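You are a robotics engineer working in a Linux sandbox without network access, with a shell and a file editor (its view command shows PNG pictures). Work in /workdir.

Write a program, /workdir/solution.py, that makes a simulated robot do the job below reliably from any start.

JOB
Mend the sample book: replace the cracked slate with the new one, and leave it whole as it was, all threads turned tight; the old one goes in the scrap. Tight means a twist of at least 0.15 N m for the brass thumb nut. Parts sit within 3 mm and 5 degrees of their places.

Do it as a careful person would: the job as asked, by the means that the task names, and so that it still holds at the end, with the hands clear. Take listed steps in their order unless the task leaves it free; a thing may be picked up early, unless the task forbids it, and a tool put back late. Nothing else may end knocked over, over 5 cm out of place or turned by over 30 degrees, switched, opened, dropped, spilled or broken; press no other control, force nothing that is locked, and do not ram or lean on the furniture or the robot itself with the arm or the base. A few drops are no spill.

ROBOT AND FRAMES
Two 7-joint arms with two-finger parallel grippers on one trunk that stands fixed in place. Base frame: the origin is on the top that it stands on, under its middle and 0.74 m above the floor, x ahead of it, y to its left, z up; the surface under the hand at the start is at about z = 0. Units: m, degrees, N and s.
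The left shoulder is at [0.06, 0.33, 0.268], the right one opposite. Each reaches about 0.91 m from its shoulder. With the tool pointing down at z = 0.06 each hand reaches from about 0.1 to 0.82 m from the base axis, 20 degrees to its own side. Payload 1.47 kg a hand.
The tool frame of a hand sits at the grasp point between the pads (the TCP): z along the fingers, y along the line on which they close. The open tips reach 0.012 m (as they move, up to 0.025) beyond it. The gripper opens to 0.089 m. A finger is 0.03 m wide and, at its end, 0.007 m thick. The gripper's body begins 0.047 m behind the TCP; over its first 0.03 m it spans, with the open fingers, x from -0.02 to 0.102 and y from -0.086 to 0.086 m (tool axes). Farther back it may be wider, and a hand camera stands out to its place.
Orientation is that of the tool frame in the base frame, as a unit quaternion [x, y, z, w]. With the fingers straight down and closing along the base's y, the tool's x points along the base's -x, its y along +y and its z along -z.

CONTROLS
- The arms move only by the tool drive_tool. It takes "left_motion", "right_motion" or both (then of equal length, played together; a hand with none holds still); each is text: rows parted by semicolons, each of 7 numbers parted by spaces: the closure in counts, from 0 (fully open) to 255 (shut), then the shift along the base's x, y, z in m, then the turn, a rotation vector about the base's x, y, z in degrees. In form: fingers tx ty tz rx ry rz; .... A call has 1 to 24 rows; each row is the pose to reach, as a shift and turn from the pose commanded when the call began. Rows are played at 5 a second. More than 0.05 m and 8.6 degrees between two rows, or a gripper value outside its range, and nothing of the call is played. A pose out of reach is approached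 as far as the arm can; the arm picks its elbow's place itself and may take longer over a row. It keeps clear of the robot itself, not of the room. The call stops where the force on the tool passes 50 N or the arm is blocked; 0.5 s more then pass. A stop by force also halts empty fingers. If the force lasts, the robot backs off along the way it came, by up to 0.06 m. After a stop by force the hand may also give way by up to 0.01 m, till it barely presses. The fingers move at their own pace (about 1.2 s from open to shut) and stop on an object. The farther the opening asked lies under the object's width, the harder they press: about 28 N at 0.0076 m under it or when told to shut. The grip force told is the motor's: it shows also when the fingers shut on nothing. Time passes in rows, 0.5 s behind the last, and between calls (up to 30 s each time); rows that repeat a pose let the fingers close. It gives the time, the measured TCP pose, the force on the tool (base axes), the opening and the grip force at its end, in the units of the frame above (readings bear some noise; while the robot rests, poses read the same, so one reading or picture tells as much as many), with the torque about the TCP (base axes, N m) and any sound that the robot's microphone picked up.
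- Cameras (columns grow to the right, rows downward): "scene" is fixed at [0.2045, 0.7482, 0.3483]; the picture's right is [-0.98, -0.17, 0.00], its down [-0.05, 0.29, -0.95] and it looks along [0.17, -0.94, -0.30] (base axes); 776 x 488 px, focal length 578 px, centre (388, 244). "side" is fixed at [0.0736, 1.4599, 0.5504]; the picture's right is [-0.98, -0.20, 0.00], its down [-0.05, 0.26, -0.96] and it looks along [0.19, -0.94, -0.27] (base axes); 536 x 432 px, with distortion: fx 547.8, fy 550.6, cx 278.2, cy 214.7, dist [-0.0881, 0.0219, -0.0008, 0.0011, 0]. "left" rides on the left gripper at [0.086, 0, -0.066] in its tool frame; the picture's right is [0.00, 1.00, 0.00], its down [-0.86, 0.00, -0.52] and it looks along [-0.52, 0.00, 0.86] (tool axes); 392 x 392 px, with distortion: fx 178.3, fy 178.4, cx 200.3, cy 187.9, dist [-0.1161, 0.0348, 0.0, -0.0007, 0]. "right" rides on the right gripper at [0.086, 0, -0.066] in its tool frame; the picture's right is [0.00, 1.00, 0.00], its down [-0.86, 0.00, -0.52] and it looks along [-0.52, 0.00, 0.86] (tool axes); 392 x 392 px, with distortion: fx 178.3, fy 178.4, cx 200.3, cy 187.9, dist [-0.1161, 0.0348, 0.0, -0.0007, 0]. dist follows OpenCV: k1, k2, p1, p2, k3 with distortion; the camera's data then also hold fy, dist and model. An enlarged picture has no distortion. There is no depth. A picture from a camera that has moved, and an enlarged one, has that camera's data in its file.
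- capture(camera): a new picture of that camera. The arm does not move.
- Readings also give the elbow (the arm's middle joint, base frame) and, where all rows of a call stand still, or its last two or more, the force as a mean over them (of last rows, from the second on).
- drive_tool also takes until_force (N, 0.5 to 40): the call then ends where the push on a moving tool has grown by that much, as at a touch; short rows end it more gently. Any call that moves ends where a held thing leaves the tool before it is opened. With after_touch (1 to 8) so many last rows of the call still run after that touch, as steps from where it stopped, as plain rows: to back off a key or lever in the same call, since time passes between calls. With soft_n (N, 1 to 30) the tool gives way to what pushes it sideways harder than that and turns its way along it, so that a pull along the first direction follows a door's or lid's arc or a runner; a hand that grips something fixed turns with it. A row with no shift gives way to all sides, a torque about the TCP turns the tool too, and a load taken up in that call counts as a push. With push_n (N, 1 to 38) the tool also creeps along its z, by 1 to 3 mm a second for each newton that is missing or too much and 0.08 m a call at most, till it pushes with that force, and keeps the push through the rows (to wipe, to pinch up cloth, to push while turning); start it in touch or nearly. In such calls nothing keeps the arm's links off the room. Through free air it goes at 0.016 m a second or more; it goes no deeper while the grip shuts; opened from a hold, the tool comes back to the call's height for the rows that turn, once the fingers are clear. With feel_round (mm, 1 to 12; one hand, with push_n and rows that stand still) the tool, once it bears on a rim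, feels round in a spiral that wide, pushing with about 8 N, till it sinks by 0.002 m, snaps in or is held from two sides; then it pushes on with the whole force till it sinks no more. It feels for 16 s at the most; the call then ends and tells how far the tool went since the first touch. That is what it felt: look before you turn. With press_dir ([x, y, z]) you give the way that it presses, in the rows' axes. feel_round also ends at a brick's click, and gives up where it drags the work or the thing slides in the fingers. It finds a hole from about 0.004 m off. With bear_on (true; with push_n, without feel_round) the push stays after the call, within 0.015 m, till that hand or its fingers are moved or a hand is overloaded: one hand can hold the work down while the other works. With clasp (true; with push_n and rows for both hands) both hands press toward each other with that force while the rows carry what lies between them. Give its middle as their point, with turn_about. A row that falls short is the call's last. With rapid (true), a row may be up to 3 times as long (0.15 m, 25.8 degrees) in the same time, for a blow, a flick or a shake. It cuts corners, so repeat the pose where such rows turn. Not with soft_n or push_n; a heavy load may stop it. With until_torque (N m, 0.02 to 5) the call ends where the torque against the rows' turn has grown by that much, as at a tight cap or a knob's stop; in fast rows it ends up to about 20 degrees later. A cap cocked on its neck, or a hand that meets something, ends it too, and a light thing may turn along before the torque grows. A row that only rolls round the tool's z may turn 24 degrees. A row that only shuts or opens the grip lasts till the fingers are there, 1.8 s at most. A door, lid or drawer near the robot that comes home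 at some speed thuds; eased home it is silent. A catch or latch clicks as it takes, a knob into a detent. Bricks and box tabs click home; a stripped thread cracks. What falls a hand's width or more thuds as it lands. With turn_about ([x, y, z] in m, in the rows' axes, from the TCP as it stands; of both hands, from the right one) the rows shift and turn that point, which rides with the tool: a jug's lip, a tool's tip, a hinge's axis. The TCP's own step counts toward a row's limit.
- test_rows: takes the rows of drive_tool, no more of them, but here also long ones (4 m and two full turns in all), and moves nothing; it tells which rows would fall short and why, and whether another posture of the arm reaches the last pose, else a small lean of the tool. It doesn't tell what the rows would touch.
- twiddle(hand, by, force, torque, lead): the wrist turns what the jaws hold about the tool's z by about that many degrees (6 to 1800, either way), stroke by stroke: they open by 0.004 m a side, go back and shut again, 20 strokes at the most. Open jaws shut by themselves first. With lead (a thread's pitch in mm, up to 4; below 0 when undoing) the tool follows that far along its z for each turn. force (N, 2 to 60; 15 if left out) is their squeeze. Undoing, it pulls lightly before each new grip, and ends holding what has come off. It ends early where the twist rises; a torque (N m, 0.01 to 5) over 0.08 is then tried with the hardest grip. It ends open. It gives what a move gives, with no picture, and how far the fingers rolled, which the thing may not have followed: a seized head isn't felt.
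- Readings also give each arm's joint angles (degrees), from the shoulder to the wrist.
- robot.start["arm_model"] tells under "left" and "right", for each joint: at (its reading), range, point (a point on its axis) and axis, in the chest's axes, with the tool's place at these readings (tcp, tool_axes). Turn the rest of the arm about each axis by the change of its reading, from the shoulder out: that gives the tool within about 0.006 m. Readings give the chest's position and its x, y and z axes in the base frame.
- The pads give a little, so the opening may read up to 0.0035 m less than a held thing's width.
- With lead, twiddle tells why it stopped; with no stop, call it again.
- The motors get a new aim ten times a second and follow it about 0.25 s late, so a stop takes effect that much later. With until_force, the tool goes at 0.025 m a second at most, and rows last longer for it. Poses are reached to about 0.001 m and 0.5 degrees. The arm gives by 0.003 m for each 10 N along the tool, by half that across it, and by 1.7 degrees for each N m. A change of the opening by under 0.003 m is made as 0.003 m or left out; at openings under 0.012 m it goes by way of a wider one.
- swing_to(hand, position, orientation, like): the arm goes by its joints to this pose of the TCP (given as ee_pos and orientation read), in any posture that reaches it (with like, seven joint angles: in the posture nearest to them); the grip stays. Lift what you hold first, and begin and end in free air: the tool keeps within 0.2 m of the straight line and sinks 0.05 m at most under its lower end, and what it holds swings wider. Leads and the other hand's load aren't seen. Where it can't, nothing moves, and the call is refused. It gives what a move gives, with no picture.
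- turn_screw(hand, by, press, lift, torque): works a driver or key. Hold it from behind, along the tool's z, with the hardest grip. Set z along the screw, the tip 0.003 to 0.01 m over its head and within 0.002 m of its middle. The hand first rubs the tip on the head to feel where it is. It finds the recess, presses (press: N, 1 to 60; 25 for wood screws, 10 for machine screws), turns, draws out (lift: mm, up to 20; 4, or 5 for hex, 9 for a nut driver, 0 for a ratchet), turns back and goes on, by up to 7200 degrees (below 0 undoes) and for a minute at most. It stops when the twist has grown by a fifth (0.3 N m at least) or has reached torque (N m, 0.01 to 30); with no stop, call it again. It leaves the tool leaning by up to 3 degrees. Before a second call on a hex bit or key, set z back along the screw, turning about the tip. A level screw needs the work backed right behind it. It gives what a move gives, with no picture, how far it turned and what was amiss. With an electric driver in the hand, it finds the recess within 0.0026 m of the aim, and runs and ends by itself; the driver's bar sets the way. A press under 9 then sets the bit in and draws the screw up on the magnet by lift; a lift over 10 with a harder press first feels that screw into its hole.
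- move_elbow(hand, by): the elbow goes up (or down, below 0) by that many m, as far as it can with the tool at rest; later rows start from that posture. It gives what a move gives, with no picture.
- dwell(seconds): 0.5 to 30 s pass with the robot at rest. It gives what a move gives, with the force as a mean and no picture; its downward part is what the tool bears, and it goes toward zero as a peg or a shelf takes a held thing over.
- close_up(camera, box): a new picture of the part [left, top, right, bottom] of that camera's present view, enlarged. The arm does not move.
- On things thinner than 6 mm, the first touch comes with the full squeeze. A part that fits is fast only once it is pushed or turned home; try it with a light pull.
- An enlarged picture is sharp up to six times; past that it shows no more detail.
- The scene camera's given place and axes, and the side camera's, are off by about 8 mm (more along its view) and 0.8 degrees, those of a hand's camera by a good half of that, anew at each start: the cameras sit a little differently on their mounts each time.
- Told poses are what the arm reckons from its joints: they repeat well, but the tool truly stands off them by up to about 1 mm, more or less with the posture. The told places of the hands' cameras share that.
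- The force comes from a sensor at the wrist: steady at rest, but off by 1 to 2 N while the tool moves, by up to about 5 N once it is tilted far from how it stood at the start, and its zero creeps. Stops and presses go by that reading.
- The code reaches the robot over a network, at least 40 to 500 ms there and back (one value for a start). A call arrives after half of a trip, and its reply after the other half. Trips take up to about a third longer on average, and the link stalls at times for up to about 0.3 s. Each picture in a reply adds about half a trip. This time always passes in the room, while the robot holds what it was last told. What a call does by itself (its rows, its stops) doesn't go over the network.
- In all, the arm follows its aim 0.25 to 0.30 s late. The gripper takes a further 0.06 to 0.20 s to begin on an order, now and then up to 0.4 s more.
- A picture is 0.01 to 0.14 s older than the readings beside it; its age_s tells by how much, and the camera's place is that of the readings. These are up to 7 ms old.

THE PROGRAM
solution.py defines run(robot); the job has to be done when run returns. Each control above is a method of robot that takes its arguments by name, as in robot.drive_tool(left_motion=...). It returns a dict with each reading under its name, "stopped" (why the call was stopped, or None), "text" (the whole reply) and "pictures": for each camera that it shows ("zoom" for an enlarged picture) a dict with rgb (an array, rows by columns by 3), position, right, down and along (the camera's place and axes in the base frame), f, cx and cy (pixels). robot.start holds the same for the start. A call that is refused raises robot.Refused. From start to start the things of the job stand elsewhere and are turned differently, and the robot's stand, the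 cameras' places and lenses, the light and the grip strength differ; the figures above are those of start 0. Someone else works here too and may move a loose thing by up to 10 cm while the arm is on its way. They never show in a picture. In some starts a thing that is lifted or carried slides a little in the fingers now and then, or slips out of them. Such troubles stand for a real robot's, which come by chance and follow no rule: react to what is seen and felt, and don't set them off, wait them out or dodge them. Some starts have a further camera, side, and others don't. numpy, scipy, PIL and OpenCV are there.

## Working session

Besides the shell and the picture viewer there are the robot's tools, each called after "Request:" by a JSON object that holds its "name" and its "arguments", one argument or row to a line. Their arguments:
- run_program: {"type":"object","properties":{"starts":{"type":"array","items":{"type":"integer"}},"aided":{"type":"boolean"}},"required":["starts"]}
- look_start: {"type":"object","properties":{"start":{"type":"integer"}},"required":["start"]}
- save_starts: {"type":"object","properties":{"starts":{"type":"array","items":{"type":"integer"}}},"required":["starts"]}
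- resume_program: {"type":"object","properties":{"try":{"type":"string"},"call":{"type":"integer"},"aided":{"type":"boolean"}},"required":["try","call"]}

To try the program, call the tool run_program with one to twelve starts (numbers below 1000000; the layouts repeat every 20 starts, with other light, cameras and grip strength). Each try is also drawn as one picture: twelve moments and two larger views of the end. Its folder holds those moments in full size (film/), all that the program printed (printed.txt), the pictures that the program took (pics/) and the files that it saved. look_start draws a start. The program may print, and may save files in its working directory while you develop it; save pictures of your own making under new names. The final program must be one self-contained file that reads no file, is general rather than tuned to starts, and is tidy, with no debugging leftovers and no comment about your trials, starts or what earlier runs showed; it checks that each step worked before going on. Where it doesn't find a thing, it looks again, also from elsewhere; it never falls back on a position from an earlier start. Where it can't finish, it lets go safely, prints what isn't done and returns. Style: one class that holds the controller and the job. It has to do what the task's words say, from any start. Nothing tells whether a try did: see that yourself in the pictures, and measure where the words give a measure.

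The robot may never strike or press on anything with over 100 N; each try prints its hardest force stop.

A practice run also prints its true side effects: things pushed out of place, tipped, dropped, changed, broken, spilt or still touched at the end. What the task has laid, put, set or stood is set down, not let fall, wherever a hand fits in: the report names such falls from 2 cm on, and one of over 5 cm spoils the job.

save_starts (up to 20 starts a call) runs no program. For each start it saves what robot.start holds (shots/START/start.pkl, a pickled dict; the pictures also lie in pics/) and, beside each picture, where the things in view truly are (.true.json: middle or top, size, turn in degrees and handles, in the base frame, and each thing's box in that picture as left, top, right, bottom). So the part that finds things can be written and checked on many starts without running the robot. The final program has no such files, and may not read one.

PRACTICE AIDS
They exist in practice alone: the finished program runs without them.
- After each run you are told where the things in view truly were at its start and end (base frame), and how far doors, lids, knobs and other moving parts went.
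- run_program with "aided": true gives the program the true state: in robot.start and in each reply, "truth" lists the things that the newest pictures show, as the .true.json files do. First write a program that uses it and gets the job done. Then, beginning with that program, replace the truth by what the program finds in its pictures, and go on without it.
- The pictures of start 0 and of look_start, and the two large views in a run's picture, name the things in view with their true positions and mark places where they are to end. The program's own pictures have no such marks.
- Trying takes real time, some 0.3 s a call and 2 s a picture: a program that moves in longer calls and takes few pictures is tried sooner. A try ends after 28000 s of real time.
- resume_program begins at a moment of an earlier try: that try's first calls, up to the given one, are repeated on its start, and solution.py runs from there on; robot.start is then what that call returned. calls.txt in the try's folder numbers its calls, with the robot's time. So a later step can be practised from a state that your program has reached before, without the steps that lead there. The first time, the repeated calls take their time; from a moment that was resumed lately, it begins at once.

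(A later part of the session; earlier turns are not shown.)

Request:
{"name": "run_program", "arguments": {
  "starts": [3051,3052,3053,3054,3055,3056,3057,3058,3059,3060,3061,3062]
}}

```text
start 3051: the program ran to its end; ended at 706 s after 388 calls; force stops 0; side effects: none; picture: runs/062_start3051/film.png
truly, at the start (base frame, m): sample book back middle [0.267, -0.083, 0.039], turned -49.0 degrees; cork sample middle [0.267, -0.083, 0.021], turned -49.0 degrees; brick sample middle [0.267, -0.083, 0.031], turned -49.0 degrees; new slate middle [0.359, -0.281, 0.005], turned -163.0 degrees; oak sample middle [0.267, -0.083, 0.051], turned -49.0 degrees; sample book cover middle [0.267, -0.083, 0.061], turned -49.0 degrees; brass thumb nut middle [0.227, -0.038, 0.073], turned -49.0 degrees; cracked slate middle [0.267, -0.083, 0.041], turned -49.0 degrees; scrap top [0.441, 0.083, 0.004], turned -89.0 degrees; scrap tray middle [0.441, 0.083, 0.013], turned -89.0 degrees; sample book leaflet middle [0.621, 0.015, 0.133], turned -89.0 degrees
truly, at the end (base frame, m): sample book back middle [0.267, -0.083, 0.039], turned -49.0 degrees; cork sample middle [0.267, -0.083, 0.021], turned -49.0 degrees; brick sample middle [0.267, -0.083, 0.031], turned -49.0 degrees; new slate middle [0.267, -0.083, 0.041], turned -49.0 degrees; oak sample middle [0.267, -0.083, 0.051], turned -49.0 degrees; sample book cover middle [0.267, -0.083, 0.061], turned -49.0 degrees; brass thumb nut middle [0.227, -0.038, 0.073], turned 106.0 degrees; cracked slate middle [0.444, 0.083, 0.009], turned -89.0 degrees; scrap top [0.441, 0.083, 0.004], turned -89.0 degrees; scrap tray middle [0.441, 0.083, 0.013], turned -89.0 degrees; sample book leaflet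 middle [0.621, 0.015, 0.133], turned -89.0 degrees
The book is mended.
calls 388 time 705.7

start 3052: the program ran to its end; ended at 686 s after 391 calls; force stops 0; side effects: none; picture: runs/062_start3052/film.png
truly, at the start (base frame, m): sample book back middle [0.3, -0.147, 0.039], turned -51.0 degrees; cork sample middle [0.3, -0.147, 0.021], turned -51.0 degrees; brick sample middle [0.3, -0.147, 0.031], turned -51.0 degrees; new slate middle [0.423, -0.333, 0.005], turned -163.0 degrees; oak sample middle [0.3, -0.147, 0.051], turned -51.0 degrees; sample book cover middle [0.3, -0.147, 0.061], turned -51.0 degrees; brass thumb nut middle [0.263, -0.1, 0.073], turned -51.0 degrees; cracked slate middle [0.3, -0.147, 0.041], turned -51.0 degrees; scrap top [0.252, 0.202, 0.004], turned -111.0 degrees; sample book leaflet middle [0.58, 0.035, 0.133], turned -95.0 degrees; scrap tray middle [0.252, 0.202, 0.013], turned -111.0 degrees
truly, at the end (base frame, m): sample book back middle [0.299, -0.146, 0.039], turned -50.0 degrees; cork sample middle [0.299, -0.146, 0.021], turned -50.0 degrees; brick sample middle [0.299, -0.146, 0.031], turned -50.0 degrees; new slate middle [0.299, -0.146, 0.041], turned -50.0 degrees; oak sample middle [0.299, -0.146, 0.051], turned -50.0 degrees; sample book cover middle [0.298, -0.146, 0.061], turned -50.0 degrees; brass thumb nut middle [0.26, -0.1, 0.073], turned 99.0 degrees; cracked slate middle [0.251, 0.205, 0.009], turned 69.0 degrees; scrap top [0.252, 0.202, 0.004], turned -111.0 degrees; sample book leaflet middle [0.58, 0.035, 0.133], turned -95.0 degrees; scrap tray middle [0.252, 0.202, 0.013], turned -111.0 degrees
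T: met the new slate
The book is mended.
calls 391 time 686.4

start 3053: the program ran to its end; ended at 696 s after 388 calls; force stops 0; side effects: none; picture: runs/062_start3053/film.png
truly, at the start (base frame, m): sample book back middle [0.356, -0.184, 0.039], turned -78.0 degrees; cork sample middle [0.356, -0.184, 0.021], turned -78.0 degrees; brick sample middle [0.356, -0.184, 0.031], turned -78.0 degrees; new slate middle [0.42, -0.467, 0.005], turned -73.0 degrees; oak sample middle [0.356, -0.184, 0.051], turned -78.0 degrees; sample book cover middle [0.356, -0.184, 0.061], turned -78.0 degrees; brass thumb nut middle [0.344, -0.125, 0.073], turned -78.0 degrees; cracked slate middle [0.356, -0.184, 0.041], turned -78.0 degrees; scrap top [0.178, 0.078, 0.004], turned -72.0 degrees; sample book leaflet middle [0.571, -0.039, 0.133], turned -43.0 degrees; scrap tray middle [0.178, 0.078, 0.013], turned -72.0 degrees
truly, at the end (base frame, m): sample book back middle [0.355, -0.184, 0.039], turned -76.0 degrees; cork sample middle [0.355, -0.184, 0.021], turned -77.0 degrees; brick sample middle [0.355, -0.184, 0.031], turned -77.0 degrees; new slate middle [0.354, -0.184, 0.041], turned -76.0 degrees; oak sample middle [0.355, -0.184, 0.051], turned -77.0 degrees; sample book cover middle [0.355, -0.184, 0.061], turned -76.0 degrees; brass thumb nut middle [0.341, -0.125, 0.073], turned 62.0 degrees; cracked slate middle [0.178, 0.078, 0.009], turned -71.0 degrees; scrap top [0.178, 0.078, 0.004], turned -72.0 degrees; sample book leaflet middle [0.572, -0.039, 0.133], turned -43.0 degrees; scrap tray middle [0.178, 0.078, 0.013], turned -72.0 degrees
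The book is mended.
calls 388 time 696.2

start 3054: the program ran to its end; ended at 685 s after 392 calls; force stops 0; side effects: none; picture: runs/062_start3054/film.png
truly, at the start (base frame, m): sample book back middle [0.236, -0.135, 0.039], turned -150.0 degrees; cork sample middle [0.236, -0.135, 0.021], turned -150.0 degrees; brick sample middle [0.236, -0.135, 0.031], turned -150.0 degrees; new slate middle [0.211, -0.318, 0.005], turned -43.0 degrees; oak sample middle [0.236, -0.135, 0.051], turned -150.0 degrees; sample book cover middle [0.236, -0.135, 0.061], turned -150.0 degrees; brass thumb nut middle [0.288, -0.106, 0.073], turned -150.0 degrees; cracked slate middle [0.236, -0.135, 0.041], turned -150.0 degrees; scrap top [0.307, 0.133, 0.004], turned -106.0 degrees; sample book leaflet middle [0.58, 0.014, 0.133], turned -104.0 degrees; scrap tray middle [0.307, 0.133, 0.013], turned -106.0 degrees
truly, at the end (base frame, m): sample book back middle [0.235, -0.135, 0.039], turned -150.0 degrees; cork sample middle [0.235, -0.135, 0.021], turned -150.0 degrees; brick sample middle [0.235, -0.135, 0.031], turned -150.0 degrees; new slate middle [0.235, -0.135, 0.041], turned -150.0 degrees; oak sample middle [0.235, -0.134, 0.051], turned -150.0 degrees; sample book cover middle [0.235, -0.135, 0.061], turned -149.0 degrees; brass thumb nut middle [0.287, -0.104, 0.073], turned 27.0 degrees; cracked slate middle [0.305, 0.135, 0.009], turned -105.0 degrees; scrap top [0.307, 0.133, 0.004], turned -106.0 degrees; scrap tray middle [0.307, 0.133, 0.013], turned -106.0 degrees; sample book leaflet middle [0.58, 0.014, 0.133], turned -104.0 degrees
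The book is mended.
calls 392 time 684.7

start 3055: the program ran to its end; ended at 679 s after 394 calls; force stops 0; side effects: none; picture: runs/062_start3055/film.png
truly, at the start (base frame, m): sample book back middle [0.244, -0.09, 0.039], turned -81.0 degrees; cork sample middle [0.244, -0.09, 0.021], turned -81.0 degrees; brick sample middle [0.244, -0.09, 0.031], turned -81.0 degrees; new slate middle [0.41, -0.192, 0.005], turned 154.0 degrees; oak sample middle [0.244, -0.09, 0.051], turned -81.0 degrees; sample book cover middle [0.244, -0.09, 0.061], turned -81.0 degrees; brass thumb nut middle [0.235, -0.03, 0.073], turned -81.0 degrees; cracked slate middle [0.244, -0.09, 0.041], turned -81.0 degrees; scrap top [0.42, 0.108, 0.004], turned -106.0 degrees; scrap tray middle [0.42, 0.108, 0.013], turned -106.0 degrees; sample book leaflet middle [0.669, -0.11, 0.133], turned -100.0 degrees; tape measure middle [0.73, -0.6, 0.033], turned -115.0 degrees
truly, at the end (base frame, m): sample book back middle [0.243, -0.091, 0.039], turned -80.0 degrees; cork sample middle [0.243, -0.091, 0.021], turned -80.0 degrees; brick sample middle [0.243, -0.091, 0.031], turned -80.0 degrees; new slate middle [0.243, -0.091, 0.041], turned -80.0 degrees; oak sample middle [0.243, -0.091, 0.051], turned -80.0 degrees; sample book cover middle [0.243, -0.091, 0.061], turned -80.0 degrees; brass thumb nut middle [0.233, -0.032, 0.073], turned 26.0 degrees; cracked slate middle [0.421, 0.108, 0.009], turned -106.0 degrees; scrap top [0.42, 0.108, 0.004], turned -106.0 degrees; scrap tray middle [0.42, 0.108, 0.013], turned -106.0 degrees; sample book leaflet middle [0.669, -0.11, 0.133], turned -100.0 degrees
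T: the cover left the fingers
The book is mended.
calls 394 time 679.4

start 3056: the program ran to its end; ended at 804 s after 379 calls; force stops 0; side effects: none; picture: runs/062_start3056/film.png
truly, at the start (base frame, m): sample book back middle [0.248, -0.123, 0.039], turned -85.0 degrees; cork sample middle [0.248, -0.123, 0.021], turned -85.0 degrees; brick sample middle [0.248, -0.123, 0.031], turned -85.0 degrees; new slate middle [0.265, -0.317, 0.005], turned -176.0 degrees; oak sample middle [0.248, -0.123, 0.051], turned -85.0 degrees; sample book cover middle [0.248, -0.123, 0.061], turned -85.0 degrees; brass thumb nut middle [0.243, -0.063, 0.073], turned -85.0 degrees; cracked slate middle [0.248, -0.123, 0.041], turned -85.0 degrees; scrap top [0.317, 0.133, 0.004], turned -98.0 degrees; scrap tray middle [0.317, 0.133, 0.013], turned -98.0 degrees; sample book leaflet middle [0.647, -0.207, 0.133], turned -85.0 degrees
truly, at the end (base frame, m): sample book back middle [0.247, -0.122, 0.039], turned -85.0 degrees; cork sample middle [0.247, -0.122, 0.021], turned -85.0 degrees; brick sample middle [0.247, -0.122, 0.031], turned -85.0 degrees; new slate middle [0.247, -0.122, 0.041], turned -85.0 degrees; oak sample middle [0.247, -0.123, 0.051], turned -85.0 degrees; sample book cover middle [0.247, -0.123, 0.061], turned -85.0 degrees; brass thumb nut middle [0.242, -0.063, 0.073], turned 64.0 degrees; cracked slate middle [0.317, 0.131, 0.009], turned -98.0 degrees; scrap top [0.317, 0.133, 0.004], turned -98.0 degrees; scrap tray middle [0.317, 0.133, 0.013], turned -98.0 degrees; sample book leaflet middle [0.647, -0.207, 0.133], turned -85.0 degrees
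The book is mended.
calls 379 time 804.1

start 3057: the program ran to its end; ended at 722 s after 387 calls; force stops 0; side effects: none; picture: runs/062_start3057/film.png
truly, at the start (base frame, m): sample book back middle [0.191, -0.017, 0.039], turned -106.0 degrees; cork sample middle [0.191, -0.017, 0.021], turned -106.0 degrees; brick sample middle [0.191, -0.017, 0.031], turned -106.0 degrees; new slate middle [0.318, -0.245, 0.005], turned 131.0 degrees; oak sample middle [0.191, -0.017, 0.051], turned -106.0 degrees; sample book cover middle [0.191, -0.017, 0.061], turned -106.0 degrees; brass thumb nut middle [0.207, 0.041, 0.073], turned -106.0 degrees; cracked slate middle [0.191, -0.017, 0.041], turned -106.0 degrees; scrap top [0.366, 0.182, 0.004], turned -84.0 degrees; sample book leaflet middle [0.603, -0.108, 0.133], turned -88.0 degrees; scrap tray middle [0.366, 0.182, 0.013], turned -84.0 degrees
truly, at the end (base frame, m): sample book back middle [0.189, -0.016, 0.039], turned -105.0 degrees; cork sample middle [0.189, -0.016, 0.021], turned -105.0 degrees; brick sample middle [0.19, -0.016, 0.031], turned -105.0 degrees; new slate middle [0.189, -0.016, 0.041], turned -105.0 degrees; oak sample middle [0.189, -0.016, 0.051], turned -104.0 degrees; sample book cover middle [0.189, -0.016, 0.061], turned -105.0 degrees; brass thumb nut middle [0.205, 0.042, 0.073], turned 4.0 degrees; cracked slate middle [0.367, 0.182, 0.009], turned -85.0 degrees; scrap top [0.366, 0.182, 0.004], turned -84.0 degrees; scrap tray middle [0.366, 0.182, 0.013], turned -84.0 degrees; sample book leaflet middle [0.603, -0.108, 0.133], turned -88.0 degrees
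T: met the sample
The book is mended.
calls 387 time 722.0

start 3058: the program ran to its end; ended at 1093 s after 513 calls; force stops 0; side effects: none; picture: runs/062_start3058/film.png
truly, at the start (base frame, m): sample book back middle [0.217, -0.287, 0.039], turned -81.0 degrees; cork sample middle [0.217, -0.287, 0.021], turned -81.0 degrees; brick sample middle [0.217, -0.287, 0.031], turned -81.0 degrees; new slate middle [0.323, -0.214, 0.005], turned -85.0 degrees; oak sample middle [0.217, -0.287, 0.051], turned -81.0 degrees; sample book cover middle [0.217, -0.287, 0.061], turned -81.0 degrees; brass thumb nut middle [0.207, -0.227, 0.073], turned -81.0 degrees; cracked slate middle [0.217, -0.287, 0.041], turned -81.0 degrees; scrap top [0.318, 0.097, 0.004], turned -93.0 degrees; sample book leaflet middle [0.567, -0.097, 0.133], turned -92.0 degrees; scrap tray middle [0.318, 0.097, 0.013], turned -93.0 degrees
truly, at the end (base frame, m): sample book back middle [0.215, -0.286, 0.039], turned -80.0 degrees; cork sample middle [0.215, -0.286, 0.021], turned -80.0 degrees; brick sample middle [0.215, -0.286, 0.031], turned -80.0 degrees; new slate middle [0.216, -0.286, 0.041], turned -80.0 degrees; oak sample middle [0.215, -0.286, 0.051], turned -80.0 degrees; sample book cover middle [0.215, -0.286, 0.061], turned -81.0 degrees; brass thumb nut middle [0.205, -0.227, 0.073], turned -89.0 degrees; cracked slate middle [0.319, 0.098, 0.009], turned 87.0 degrees; scrap top [0.318, 0.097, 0.004], turned -93.0 degrees; scrap tray middle [0.318, 0.097, 0.013], turned -93.0 degrees; sample book leaflet middle [0.567, -0.097, 0.133], turned -92.0 degrees
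T: met the new slate
The book is mended.
calls 513 time 1092.5

start 3059: the program ran to its end; ended at 745 s after 450 calls; force stops 0; side effects: none; picture: runs/062_start3059/film.png
truly, at the start (base frame, m): sample book back middle [0.272, -0.157, 0.039], turned -76.0 degrees; cork sample middle [0.272, -0.157, 0.021], turned -76.0 degrees; brick sample middle [0.272, -0.157, 0.031], turned -76.0 degrees; new slate middle [0.265, -0.394, 0.005], turned 64.0 degrees; oak sample middle [0.272, -0.157, 0.051], turned -76.0 degrees; sample book cover middle [0.272, -0.157, 0.061], turned -76.0 degrees; brass thumb nut middle [0.258, -0.098, 0.073], turned -76.0 degrees; cracked slate middle [0.272, -0.157, 0.041], turned -76.0 degrees; scrap top [0.327, 0.107, 0.004], turned -99.0 degrees; scrap tray middle [0.327, 0.107, 0.013], turned -99.0 degrees; sample book leaflet middle [0.622, -0.261, 0.133], turned -75.0 degrees
truly, at the end (base frame, m): sample book back middle [0.272, -0.156, 0.039], turned -76.0 degrees; cork sample middle [0.272, -0.156, 0.021], turned -76.0 degrees; brick sample middle [0.272, -0.156, 0.031], turned -76.0 degrees; new slate middle [0.271, -0.156, 0.041], turned -76.0 degrees; oak sample middle [0.272, -0.156, 0.051], turned -76.0 degrees; sample book cover middle [0.272, -0.156, 0.061], turned -76.0 degrees; brass thumb nut middle [0.257, -0.098, 0.073], turned 71.0 degrees; cracked slate middle [0.327, 0.107, 0.009], turned -100.0 degrees; scrap top [0.327, 0.107, 0.004], turned -99.0 degrees; scrap tray middle [0.327, 0.107, 0.013], turned -99.0 degrees; sample book leaflet middle [0.622, -0.261, 0.133], turned -75.0 degrees
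T: the cover left the fingers
T: the new slate left the fingers
The book is mended.
calls 450 time 744.8

start 3060: the program ran to its end; ended at 850 s after 392 calls; force stops 0; side effects: none; picture: runs/062_start3060/film.png
truly, at the start (base frame, m): sample book back middle [0.387, -0.143, 0.039], turned -132.0 degrees; cork sample middle [0.387, -0.143, 0.021], turned -132.0 degrees; brick sample middle [0.387, -0.143, 0.031], turned -132.0 degrees; new slate middle [0.276, -0.373, 0.005], turned 157.0 degrees; oak sample middle [0.387, -0.143, 0.051], turned -132.0 degrees; sample book cover middle [0.387, -0.143, 0.061], turned -132.0 degrees; brass thumb nut middle [0.427, -0.099, 0.073], turned -132.0 degrees; cracked slate middle [0.387, -0.143, 0.041], turned -132.0 degrees; scrap top [0.359, 0.162, 0.004], turned -107.0 degrees; sample book leaflet middle [0.656, -0.11, 0.133], turned -104.0 degrees; scrap tray middle [0.359, 0.162, 0.013], turned -107.0 degrees
truly, at the end (base frame, m): sample book back middle [0.386, -0.143, 0.039], turned -132.0 degrees; cork sample middle [0.386, -0.143, 0.021], turned -132.0 degrees; brick sample middle [0.386, -0.143, 0.031], turned -132.0 degrees; new slate middle [0.386, -0.143, 0.041], turned -132.0 degrees; oak sample middle [0.387, -0.143, 0.051], turned -132.0 degrees; sample book cover middle [0.386, -0.143, 0.061], turned -132.0 degrees; brass thumb nut middle [0.426, -0.098, 0.073], turned 18.0 degrees; cracked slate middle [0.357, 0.161, 0.009], turned -107.0 degrees; scrap top [0.359, 0.162, 0.004], turned -107.0 degrees; sample book leaflet middle [0.656, -0.11, 0.133], turned -104.0 degrees; scrap tray middle [0.359, 0.162, 0.013], turned -107.0 degrees
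The book is mended.
calls 392 time 850.0

start 3061: the program ran to its end; ended at 714 s after 400 calls; force stops 0; side effects: none; picture: runs/062_start3061/film.png
truly, at the start (base frame, m): sample book back middle [0.449, -0.022, 0.039], turned -111.0 degrees; cork sample middle [0.449, -0.022, 0.021], turned -111.0 degrees; brick sample middle [0.449, -0.022, 0.031], turned -111.0 degrees; new slate middle [0.18, -0.165, 0.005], turned -85.0 degrees; oak sample middle [0.449, -0.022, 0.051], turned -111.0 degrees; sample book cover middle [0.449, -0.022, 0.061], turned -111.0 degrees; brass thumb nut middle [0.471, 0.034, 0.073], turned -111.0 degrees; cracked slate middle [0.449, -0.022, 0.041], turned -111.0 degrees; scrap top [0.254, 0.089, 0.004], turned -103.0 degrees; scrap tray middle [0.254, 0.089, 0.013], turned -103.0 degrees; sample book leaflet middle [0.671, -0.047, 0.133], turned -84.0 degrees
truly, at the end (base frame, m): sample book back middle [0.448, -0.022, 0.039], turned -111.0 degrees; cork sample middle [0.448, -0.022, 0.021], turned -111.0 degrees; brick sample middle [0.448, -0.022, 0.031], turned -111.0 degrees; new slate middle [0.448, -0.022, 0.041], turned -111.0 degrees; oak sample middle [0.448, -0.022, 0.051], turned -111.0 degrees; sample book cover middle [0.448, -0.022, 0.061], turned -111.0 degrees; brass thumb nut middle [0.47, 0.034, 0.073], turned 21.0 degrees; cracked slate middle [0.254, 0.089, 0.009], turned -103.0 degrees; scrap top [0.254, 0.089, 0.004], turned -103.0 degrees; sample book leaflet middle [0.671, -0.047, 0.133], turned -84.0 degrees; scrap tray middle [0.254, 0.089, 0.013], turned -103.0 degrees
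The book is mended.
calls 400 time 714.2

start 3062: the program ran to its end; ended at 643 s after 381 calls; force stops 0; side effects: none; picture: runs/062_start3062/film.png
truly, at the start (base frame, m): sample book back middle [0.255, -0.207, 0.039], turned -160.0 degrees; cork sample middle [0.255, -0.207, 0.021], turned -160.0 degrees; brick sample middle [0.255, -0.207, 0.031], turned -160.0 degrees; new slate middle [0.282, -0.39, 0.005], turned 108.0 degrees; oak sample middle [0.255, -0.207, 0.051], turned -160.0 degrees; sample book cover middle [0.255, -0.207, 0.061], turned -160.0 degrees; brass thumb nut middle [0.312, -0.187, 0.073], turned -160.0 degrees; cracked slate middle [0.255, -0.207, 0.041], turned -160.0 degrees; scrap top [0.236, 0.165, 0.004], turned -74.0 degrees; sample book leaflet middle [0.563, -0.026, 0.133], turned -103.0 degrees; tape measure middle [0.63, -0.7, 0.033], turned -115.0 degrees; scrap tray middle [0.236, 0.165, 0.013], turned -74.0 degrees
truly, at the end (base frame, m): sample book back middle [0.256, -0.207, 0.039], turned -160.0 degrees; cork sample middle [0.257, -0.207, 0.021], turned -160.0 degrees; brick sample middle [0.257, -0.207, 0.031], turned -160.0 degrees; new slate middle [0.256, -0.207, 0.041], turned -160.0 degrees; oak sample middle [0.257, -0.207, 0.051], turned -161.0 degrees; sample book cover middle [0.257, -0.207, 0.061], turned -160.0 degrees; brass thumb nut middle [0.313, -0.187, 0.073], turned -44.0 degrees; cracked slate middle [0.237, 0.163, 0.009], turned -74.0 degrees; scrap top [0.236, 0.165, 0.004], turned -74.0 degrees; sample book leaflet middle [0.563, -0.026, 0.133], turned -103.0 degrees; scrap tray middle [0.236, 0.165, 0.013], turned -74.0 degrees
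The book is mended.
calls 381 time 643.2
```

```bash
cd /workdir; a=$(grep -n "def line_up" main.py | cut -d: -f1); b=$(grep -n "def on_post" main.py | cut -d: -f1); sed -n "${a},${b}p" main.py; grep -n "#" main.py | grep -v -- "-----" 
```

```text
    def line_up(self, seat, off_centre):
        """Hold the load, if it is no more off centre than this, over the post; gives the tool pose for its seat."""
        for _ in range(3):
            self.travel(self.at_height(seat @ np.linalg.inv(self.in_hand), CARRY_HEIGHT))
            before = self.in_hand
            if not self.inspect_load() or self.tilt(self.in_hand) > 8 or abs(self.in_hand[0, 3]) > off_centre:
                break
            if self.gap(before, self.in_hand) < 0.003:
                return seat @ np.linalg.inv(self.in_hand)
        name = self.held.name
        self.lay_aside()
        raise RuntimeError('the %s has shifted in the fingers' % name)

    def grope(self, goal, count, torque):
        """The goal after one more step of a spiral; given the torque of what bears, only that hole takes the step."""
        angles = np.sqrt(11.0 * np.array([count, count + 1]))
        step = np.diff(0.00014 * angles * np.exp(1j * angles))[0]
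        if torque is None:
            return self.shifted(goal, step.real, step.imag)
        plate = goal @ self.in_hand
        span = math.copysign(PIN_X - POST_X, -torque @ plate[:3, 1])
        swing = self.frame((0.6 * step.real, step.imag / 2, 0), math.degrees(step.imag / span))
        return plate @ swing @ np.linalg.inv(self.in_hand)

    def give_way(self, goal, push, torque):
        """The goal, moved as far as a side force has bent the arm and a little farther."""
        gain = 1 + 1.2 / np.linalg.norm(push[:2])
        turned = goal @ self.frame((0, 0, 0), -gain * torque[2] / TWIST_STIFFNESS)
        return self.shifted(turned, *gain * push[:2] / SIDE_STIFFNESS)

    def feed(self, goal, depth):
        """Work the load down the post by this depth: give way to side forces, and peck round where it bears.

        Gives the goal as corrected, and whether the load got there.
        """
        over = POST_TOP + SIZE[self.held.shape][2] - (goal @ self.in_hand)[2, 3]
        sunk, lag, ledge, count = -0.003, np.zeros(2), np.inf, 0
        self.move(self.shifted(goal, z=over - sunk), step=0.004, rest=3)
        force, moment = self.force(), self.moment()
        while count < 45:
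            push, torque, tool, peck = self.force() - force, self.moment() - moment, self.tool(), []
            bears = push[2] > 1.5
            if np.linalg.norm(push[:2]) > 1.0 + 0.4 * bears * push[2]:
                goal = self.give_way(goal, push, torque)
            elif not bears:
                lag = np.clip(lag + 0.5 * (goal - tool)[:2, 3], -0.0012, 0.0012)
            if bears:
                if tool[2, 3] < ledge - 0.0012:
                    ledge, count = tool[2, 3], 0
                goal = self.grope(goal, count, torque if sunk > SIZE['plate'][2] else None)
                peck = [self.shifted(self.aim, z=0.0005 + 0.0004 * push[2])]
                peck += [self.at_height(self.shifted(goal, *lag), peck[0][2, 3])] * 2
                sunk -= 0.0005 * (push[2] > 4.0)
                count += 1
            elif sunk >= depth:
                return self.shifted(goal, *lag), True
            else:
                sunk = min(depth, sunk + 0.0014)
            self.play(peck + [self.shifted(goal, *lag, over - sunk)] * 4)
        return goal, False

    def slide_home(self, goal):
        """Slide the plate down post and pin, going on from where it rubs. False if it does not get to the stack."""
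        for _ in range(8):
            near = self.tool()[2, 3] < goal[2, 3] + 0.005
            height, step = (-0.005, 0.001) if near else (0.003, 0.003)
            if self.move(self.shifted(goal, z=height), step=step, until_force=4.0):
                if abs(self.tool()[2, 3] - goal[2, 3]) < 0.002:
                    return True
            elif near:
                break
        return False

    def thread_plate(self):
        """Put the held plate on the book's post and pin, and let go once it lies on the stack."""
        plate = self.held
        if plate.inverted:
            by_end = abs(self.in_hand[0, 3] - END_GRIP) < 0.005
            return self.turn_over() if by_end and not self.stance else self.lay_aside()
        if self.reachable_goal() is not None and abs(self.in_hand[0, 3]) < 0.012:
            self.locate_past_load(self.top, self.yaw(self.top.pose @ np.linalg.inv(self.in_hand)), 0.09)
        if self.reachable_goal() is None or abs(self.in_hand[0, 3]) >= 0.012:
            return self.lay_aside()
        goal, on = self.feed(self.line_up(self.reachable_goal(), 0.015), POST_TOP - POST_SHOULDER + 0.003)
        if not on or not self.slide_home(goal):
            raise RuntimeError('the %s does not go home' % plate.name)
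        self.let_go()

    # ------------------------------------------------------------------ the nut

    def rolled(self, tool, angle):
        """A tool pose turned anticlockwise, as seen from above, and risen as the thread does."""
        return self.shifted(tool @ self.frame((0, 0, 0), -angle), z=THREAD_PITCH * angle / 360)

    def grasp_nut(self, tightening):
        """Bring the open fingers round the nut on its post; gives that pose and the turn of one stroke."""
        grips = self.grips(self.nut)
        if not grips:
            raise RuntimeError('the nut is out of reach')
        stance = grips[0][0]
        first, last = STROKE[stance][::-1] if tightening else STROKE[stance]
        height = np.clip(self.nut.pose[2, 3], NUT_TOP, NUT_TOP + THREAD_LENGTH) + GRIP_HEIGHT['nut']
        grip = self.from_polar(*self.polar(self.nut.pose[:2, 3]), height, first)
        self.lower_open_hand(stance, grip, OPENING['nut'], self.nut)
        return grip, last - first

    def pulls_free(self, unloaded):
        """Draw the gripped nut up by small steps. False as soon as the thread holds it back."""
        for _ in range(5):
            self.move(self.shifted(self.aim, z=0.0015), rest=4)
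            if (self.force() - unloaded)[2] < -4.0:
                return False
        return True

    def unscrew(self):
        """Turn the nut off its post under a light pull: slowly, for the thread's end would drag the book round."""
        nut, pull, highest = self.nut, 0.0012, NUT_TOP + THREAD_LENGTH + GRIP_HEIGHT['nut']
        grip, stroke = self.grasp_nut(tightening=False)
        for _ in range(math.ceil(9 * 360 / stroke)):
            self.move(grip, turn_step=22.0, rest=3)
            unloaded, end = self.force(), self.rolled(grip, stroke)
            self.close_on(nut)
            self.move(self.shifted(self.rolled(grip, 10.0), z=pull), turn_step=10.0)
            halted = self.move(self.shifted(end, z=pull), turn_step=7.5, rest=3, until_torque=SNUG_TORQUE)
            if (halted or (self.force() - unloaded)[2] > -1.8) and self.pulls_free(unloaded):
                nut.pose = self.level(self.shifted(self.tool(), z=-GRIP_HEIGHT['nut']))
                self.take_up(nut)
                return self.lift()
            self.set_opening(OPENING['nut'])
            grip = self.at_height(grip, min(end[2, 3], highest))
        raise RuntimeError('the nut does not come off')

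    def start_nut(self):
        """Put the held nut on the post and give it its first turn."""
        if self.nut.inverted or self.reachable_goal() is None:
            return self.lay_aside()
        yaw = max((self.yaw(self.top.pose) + way for way in (0, 180)),
                  key=lambda yaw: self.leeway(self.top.pose[:2, 3], yaw, self.stance))
        self.locate_past_load(self.top, yaw, 0.06)
        if self.reachable_goal() is None:
            return self.lay_aside()
        last, first = STROKE[self.stance]
        *post, height = self.reachable_goal()[:3, 3]
        yaw = self.polar(post)[1] + first + self.yaw(FINGERS_DOWN @ self.in_hand)
        goal = self.line_up(self.frame((*post, height + THREAD_LENGTH), yaw), 0.004)
        goal, on = self.feed(goal, 0.003)
        if not on:
            raise RuntimeError('the nut does not go on the post')
        pressed = self.at_height(goal, min(self.aim[2, 3], self.tool()[2, 3]) - 0.002)
        self.move(pressed, step=0.001)
        self.move(self.rolled(pressed, last - first), turn_step=12.0, until_torque=SNUG_TORQUE)
        self.let_go()

    def draw_up(self, end, unloaded):
        """Turn the snug nut on toward end by small steps. True once it bears the tight torque with the hand at rest."""
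        for pose in self.line(end, 0.001, 1.5)[:30]:
            self.play([pose] * 2)
            if (self.moment() - unloaded)[2] > TIGHT_TORQUE:
                return True
        return False

    def tighten(self):
        """Turn the nut down, stroke by stroke, till it is tight. False if it only spins."""
        grip, stroke = self.grasp_nut(tightening=True)
        for _ in range(math.ceil(9 * 360 / -stroke)):
            self.move(grip, turn_step=22.0, rest=1)
            unloaded, end = self.moment(), self.shifted(self.rolled(grip, stroke), z=-0.0002)
            self.close_on(self.nut)
            tight = self.move(end, turn_step=12.0, until_torque=SNUG_TORQUE) and self.draw_up(end, unloaded)
            self.set_opening(OPENING['nut'])
            if tight:
                break
            grip = self.at_height(grip, max(self.rolled(grip, stroke)[2, 3], NUT_TOP + GRIP_HEIGHT['nut']))
        self.nut.pose = self.at_height(self.nut.pose, NUT_TOP)
        self.rise()
        return tight

    # ------------------------------------------------------------------ the job

    def on_post(self):
19:# The parts. A plate's x axis points from its hole for the post to its hole for the pin.
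32:# Colours as ln(red / green), ln(blue / green) and ln(green), less those of the table.
40:# The hand.
49:# The arm's stances: the wrist plain (0) or, for work near the shoulder, flipped to either side.
56:# The map of the table: its cell, the x and y of its cells, and the room that is kept round the book.
```

```bash
cd /workdir; for s in 062_start3052 062_start3057 062_start3058 060_start3040; do echo == $s; grep -B7 -A8 -m1 RECOVER runs/$s/log.txt | grep -v "PIC\|GRIP" | cut -c1-135; done
```

```text
== 062_start3052
   NOTE new slate (422.3 -332.8 10.0 y-163.43 t-0.00,0.00) moved 7.5 
183 345s travel<lower_open_hand (422.0 -332.6 139.4 y16.79 t-0.15,0.21) F [0.0, 0.1, 0.0] M [-0.02, 0.01, -0.01] w88.4 q [-14, -14, 14,
184 346s set_opening<lower_open_hand (422.0 -332.6 139.4 y16.79 t-0.15,0.21) F [-0.1, -0.0, -0.0] M [-0.01, 0.0, -0.01] w66.4 q [-14, -
185 348s lower_open_hand<pick (422.7 -333.0 49.4 y16.79 t-0.24,0.08) F [0.0, 0.1, 0.1] M [-0.02, 0.0, 0.01] w66.4 q [-15, 1, 14, 151, -
186 350s lower_open_hand<pick (422.8 -332.9 29.1 y16.80 t-0.11,-0.02) F [-0.5, -0.4, 1.8] M [0.04, -0.01, 0.01] w66.8 q [-15, 5, 14, 15
   RECOVER None
187 351s rise<recover (422.0 -332.9 140.6 y16.91 t-0.03,0.23) F [-0.2, 0.3, 0.2] M [-0.05, -0.05, 0.0] w66.4 q [-14, -14, 13, 147, 4, 4
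   fit 28 new slate None guess (422.3 -332.8 10.0 y-163.43 t-0.00,0.00) 
   fit 29 new slate None guess (398.3 -300.8 10.0 y-160.00 t0.00,0.00) 
   fit 30 new slate None guess (398.3 -300.8 10.0 y20.00 t0.00,0.00) 
189 353s set_opening<search (422.1 -333.1 140.1 y16.80 t-0.03,0.23) F [-0.2, 0.2, 0.1] M [-0.05, -0.02, -0.01] w88.4 q [-14, -14, 13, 1
190 355s travel<examine (422.5 -332.7 220.2 y-0.57 t-0.23,0.23) F [0.1, 0.2, -0.3] M [-0.03, 0.02, -0.01] w88.4 q [-16, -21, 14, 138, 5
== 062_start3057
   fit 32 sample (340.0 -410.7 10.2 y-150.19 t0.30,0.04) guess (339.8 -410.8 10.0 y-150.21 t-0.00,0.00) 
   NOTE sample (340.0 -410.7 10.0 y-150.19 t-0.00,0.00) moved 0.2 
212 413s lower_open_hand<pick (340.4 -410.6 49.3 y29.80 t-0.25,0.05) F [-0.1, -0.3, 0.7] M [0.04, -0.02, 0.02] w66.3 q [13, -14, -33, 1
213 415s lower_open_hand<pick (339.8 -410.4 29.3 y29.91 t-0.17,0.19) F [-0.6, 0.0, 2.0] M [0.01, -0.05, 0.0] w66.3 q [15, -8, -34, 165,
   RECOVER None
214 416s rise<recover (339.6 -411.0 140.0 y29.80 t-0.09,0.33) F [0.0, -0.1, 0.5] M [0.03, 0.01, 0.01] w66.3 q [10, -32, -27, 159, -18, 
   fit 33 sample None guess (340.0 -410.7 10.0 y-150.19 t-0.00,0.00) 
   fit 34 sample None guess (378.0 -418.7 10.0 y28.00 t0.00,0.00) 
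   fit 35 sample None guess (378.0 -418.7 10.0 y-152.00 t0.00,0.00) 
216 418s set_opening<search (339.7 -410.8 140.4 y29.80 t-0.17,0.19) F [-0.1, -0.1, 0.6] M [0.0, -0.02, 0.01] w88.3 q [10, -32, -27, 159
217 421s travel<examine (340.1 -410.4 219.9 y-16.32 t-0.13,-0.10) F [-0.1, -0.2, 0.5] M [0.02, -0.01, 0.01] w88.3 q [0, -37, -14, 150, 
== 062_start3058
   NOTE new slate (322.6 -214.3 10.0 y-84.72 t-0.00,0.00) moved 5.2 
250 561s travel<lower_open_hand (322.7 -214.2 139.8 y95.19 t-0.08,-0.08) F [0.3, 0.0, 0.4] M [0.0, 0.04, -0.01] w88.4 q [-77, -7, 96, 1
251 563s set_opening<lower_open_hand (322.7 -214.2 139.7 y95.19 t-0.08,-0.08) F [0.2, 0.0, 0.4] M [0.02, 0.02, -0.02] w66.4 q [-77, -7,
252 565s lower_open_hand<pick (322.5 -214.0 49.5 y95.19 t-0.15,-0.17) F [0.1, -0.2, 0.6] M [0.02, 0.03, -0.02] w66.4 q [-102, -23, 115,
253 567s lower_open_hand<pick (322.6 -214.3 29.7 y95.19 t-0.16,-0.01) F [0.3, 0.1, 0.4] M [-0.02, 0.04, -0.02] w66.4 q [-107, -25, 119,
   RECOVER None
254 569s rise<recover (322.7 -214.0 139.9 y95.19 t-0.16,-0.01) F [0.7, 0.2, 0.4] M [-0.02, 0.09, 0.0] w66.4 q [-74, -20, 85, 133, -154,
   fit 30 new slate None guess (322.6 -214.3 10.0 y-84.72 t-0.00,0.00) 
256 574s travel<take_stance (247.7 -398.3 329.3 y30.13 t0.06,-0.22) F [0.4, 0.1, 0.3] M [0.0, 0.06, -0.01] w66.4 q [-79, -34, 33, 126, 
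257 579s swing<take_stance (342.1 -432.6 330.1 y-19.81 t0.11,-0.02) F [0.5, 0.1, 0.5] M [-0.02, 0.09, -0.02] w66.4 q [-20, -35, 0, 132,
258 581s set_opening<search (342.1 -432.4 330.0 y-19.81 t0.13,0.09) F [0.5, 0.1, 0.4] M [-0.02, 0.09, -0.02] w88.4 q [-20, -35, 0, 132,
259 584s travel<examine (322.5 -214.1 219.9 y23.79 t-0.36,0.04) F [0.4, 0.2, 0.6] M [-0.01, 0.06, -0.02] w88.4 q [5, -38, 17, 150, 11, 
== 060_start3040
   fit 34 sample (449.0 -390.9 9.7 y-119.73 t0.40,-0.33) guess (449.0 -390.9 10.0 y-119.71 t-0.00,0.00) 
   NOTE sample (449.0 -390.9 10.0 y-119.73 t-0.00,0.00) moved 0.1 
233 474s lower_open_hand<pick (449.4 -391.0 49.3 y60.00 t0.07,-0.36) F [0.4, 0.5, 0.6] M [-0.1, 0.03, 0.01] w66.4 q [1, 6, -10, 144, 2,
234 476s lower_open_hand<pick (448.4 -391.1 24.5 y60.10 t0.07,-0.35) F [0.5, 0.4, 0.6] M [-0.09, 0.04, 0.0] w66.4 q [1, 10, -9, 145, 4,
235 478s set_opening<close_on (448.6 -391.5 24.7 y60.00 t0.17,-0.30) F [0.6, 0.2, 1.2] M [-0.11, 0.04, 0.0] w0.0 q [1, 10, -9, 145, 4, 
   RECOVER None
236 480s set_opening<recover (449.2 -390.9 24.1 y60.10 t0.02,-0.26) F [-0.2, 0.6, 1.8] M [-0.08, 0.02, 0.01] w44.0 q [1, 10, -9, 145, 4
237 482s rise<recover (448.3 -391.4 140.1 y60.00 t0.02,-0.26) F [0.2, 0.4, 0.5] M [-0.08, 0.01, -0.01] w44.0 q [1, -7, -10, 140, -2, 47
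   fit 35 sample None guess (449.0 -390.9 10.0 y-119.73 t-0.00,0.00) 
239 484s set_opening<search (448.6 -391.4 139.9 y60.00 t0.02,-0.26) F [0.2, 0.4, 0.5] M [-0.09, 0.03, 0.0] w88.8 q [1, -7, -10, 140, -2
240 488s travel<examine (448.8 -390.8 219.9 y-8.95 t-0.23,0.02) F [0.1, 0.3, 0.4] M [-0.06, 0.0, -0.01] w88.8 q [-5, -14, -4, 133, -1, 
   fit 36 sample None guess (449.0 -390.9 10.0 y-119.73 t-0.00,0.00) 
```

```bash
cd /workdir; cp main.py solution.py; python3 -c "import ast;ast.parse(open('solution.py').read())"; grep -n "open(\|pickle\|truth\|imwrite" solution.py; ls runs | grep -c "start\(7003\|7104\|7206\|7308\|7409\|7510\|7613\|7715\|7817\|7918\|8001\|8119\)$"; md5sum solution.py
```

```text
0
a04773db6a029c8a01185ba67dae0b3e  solution.py
```

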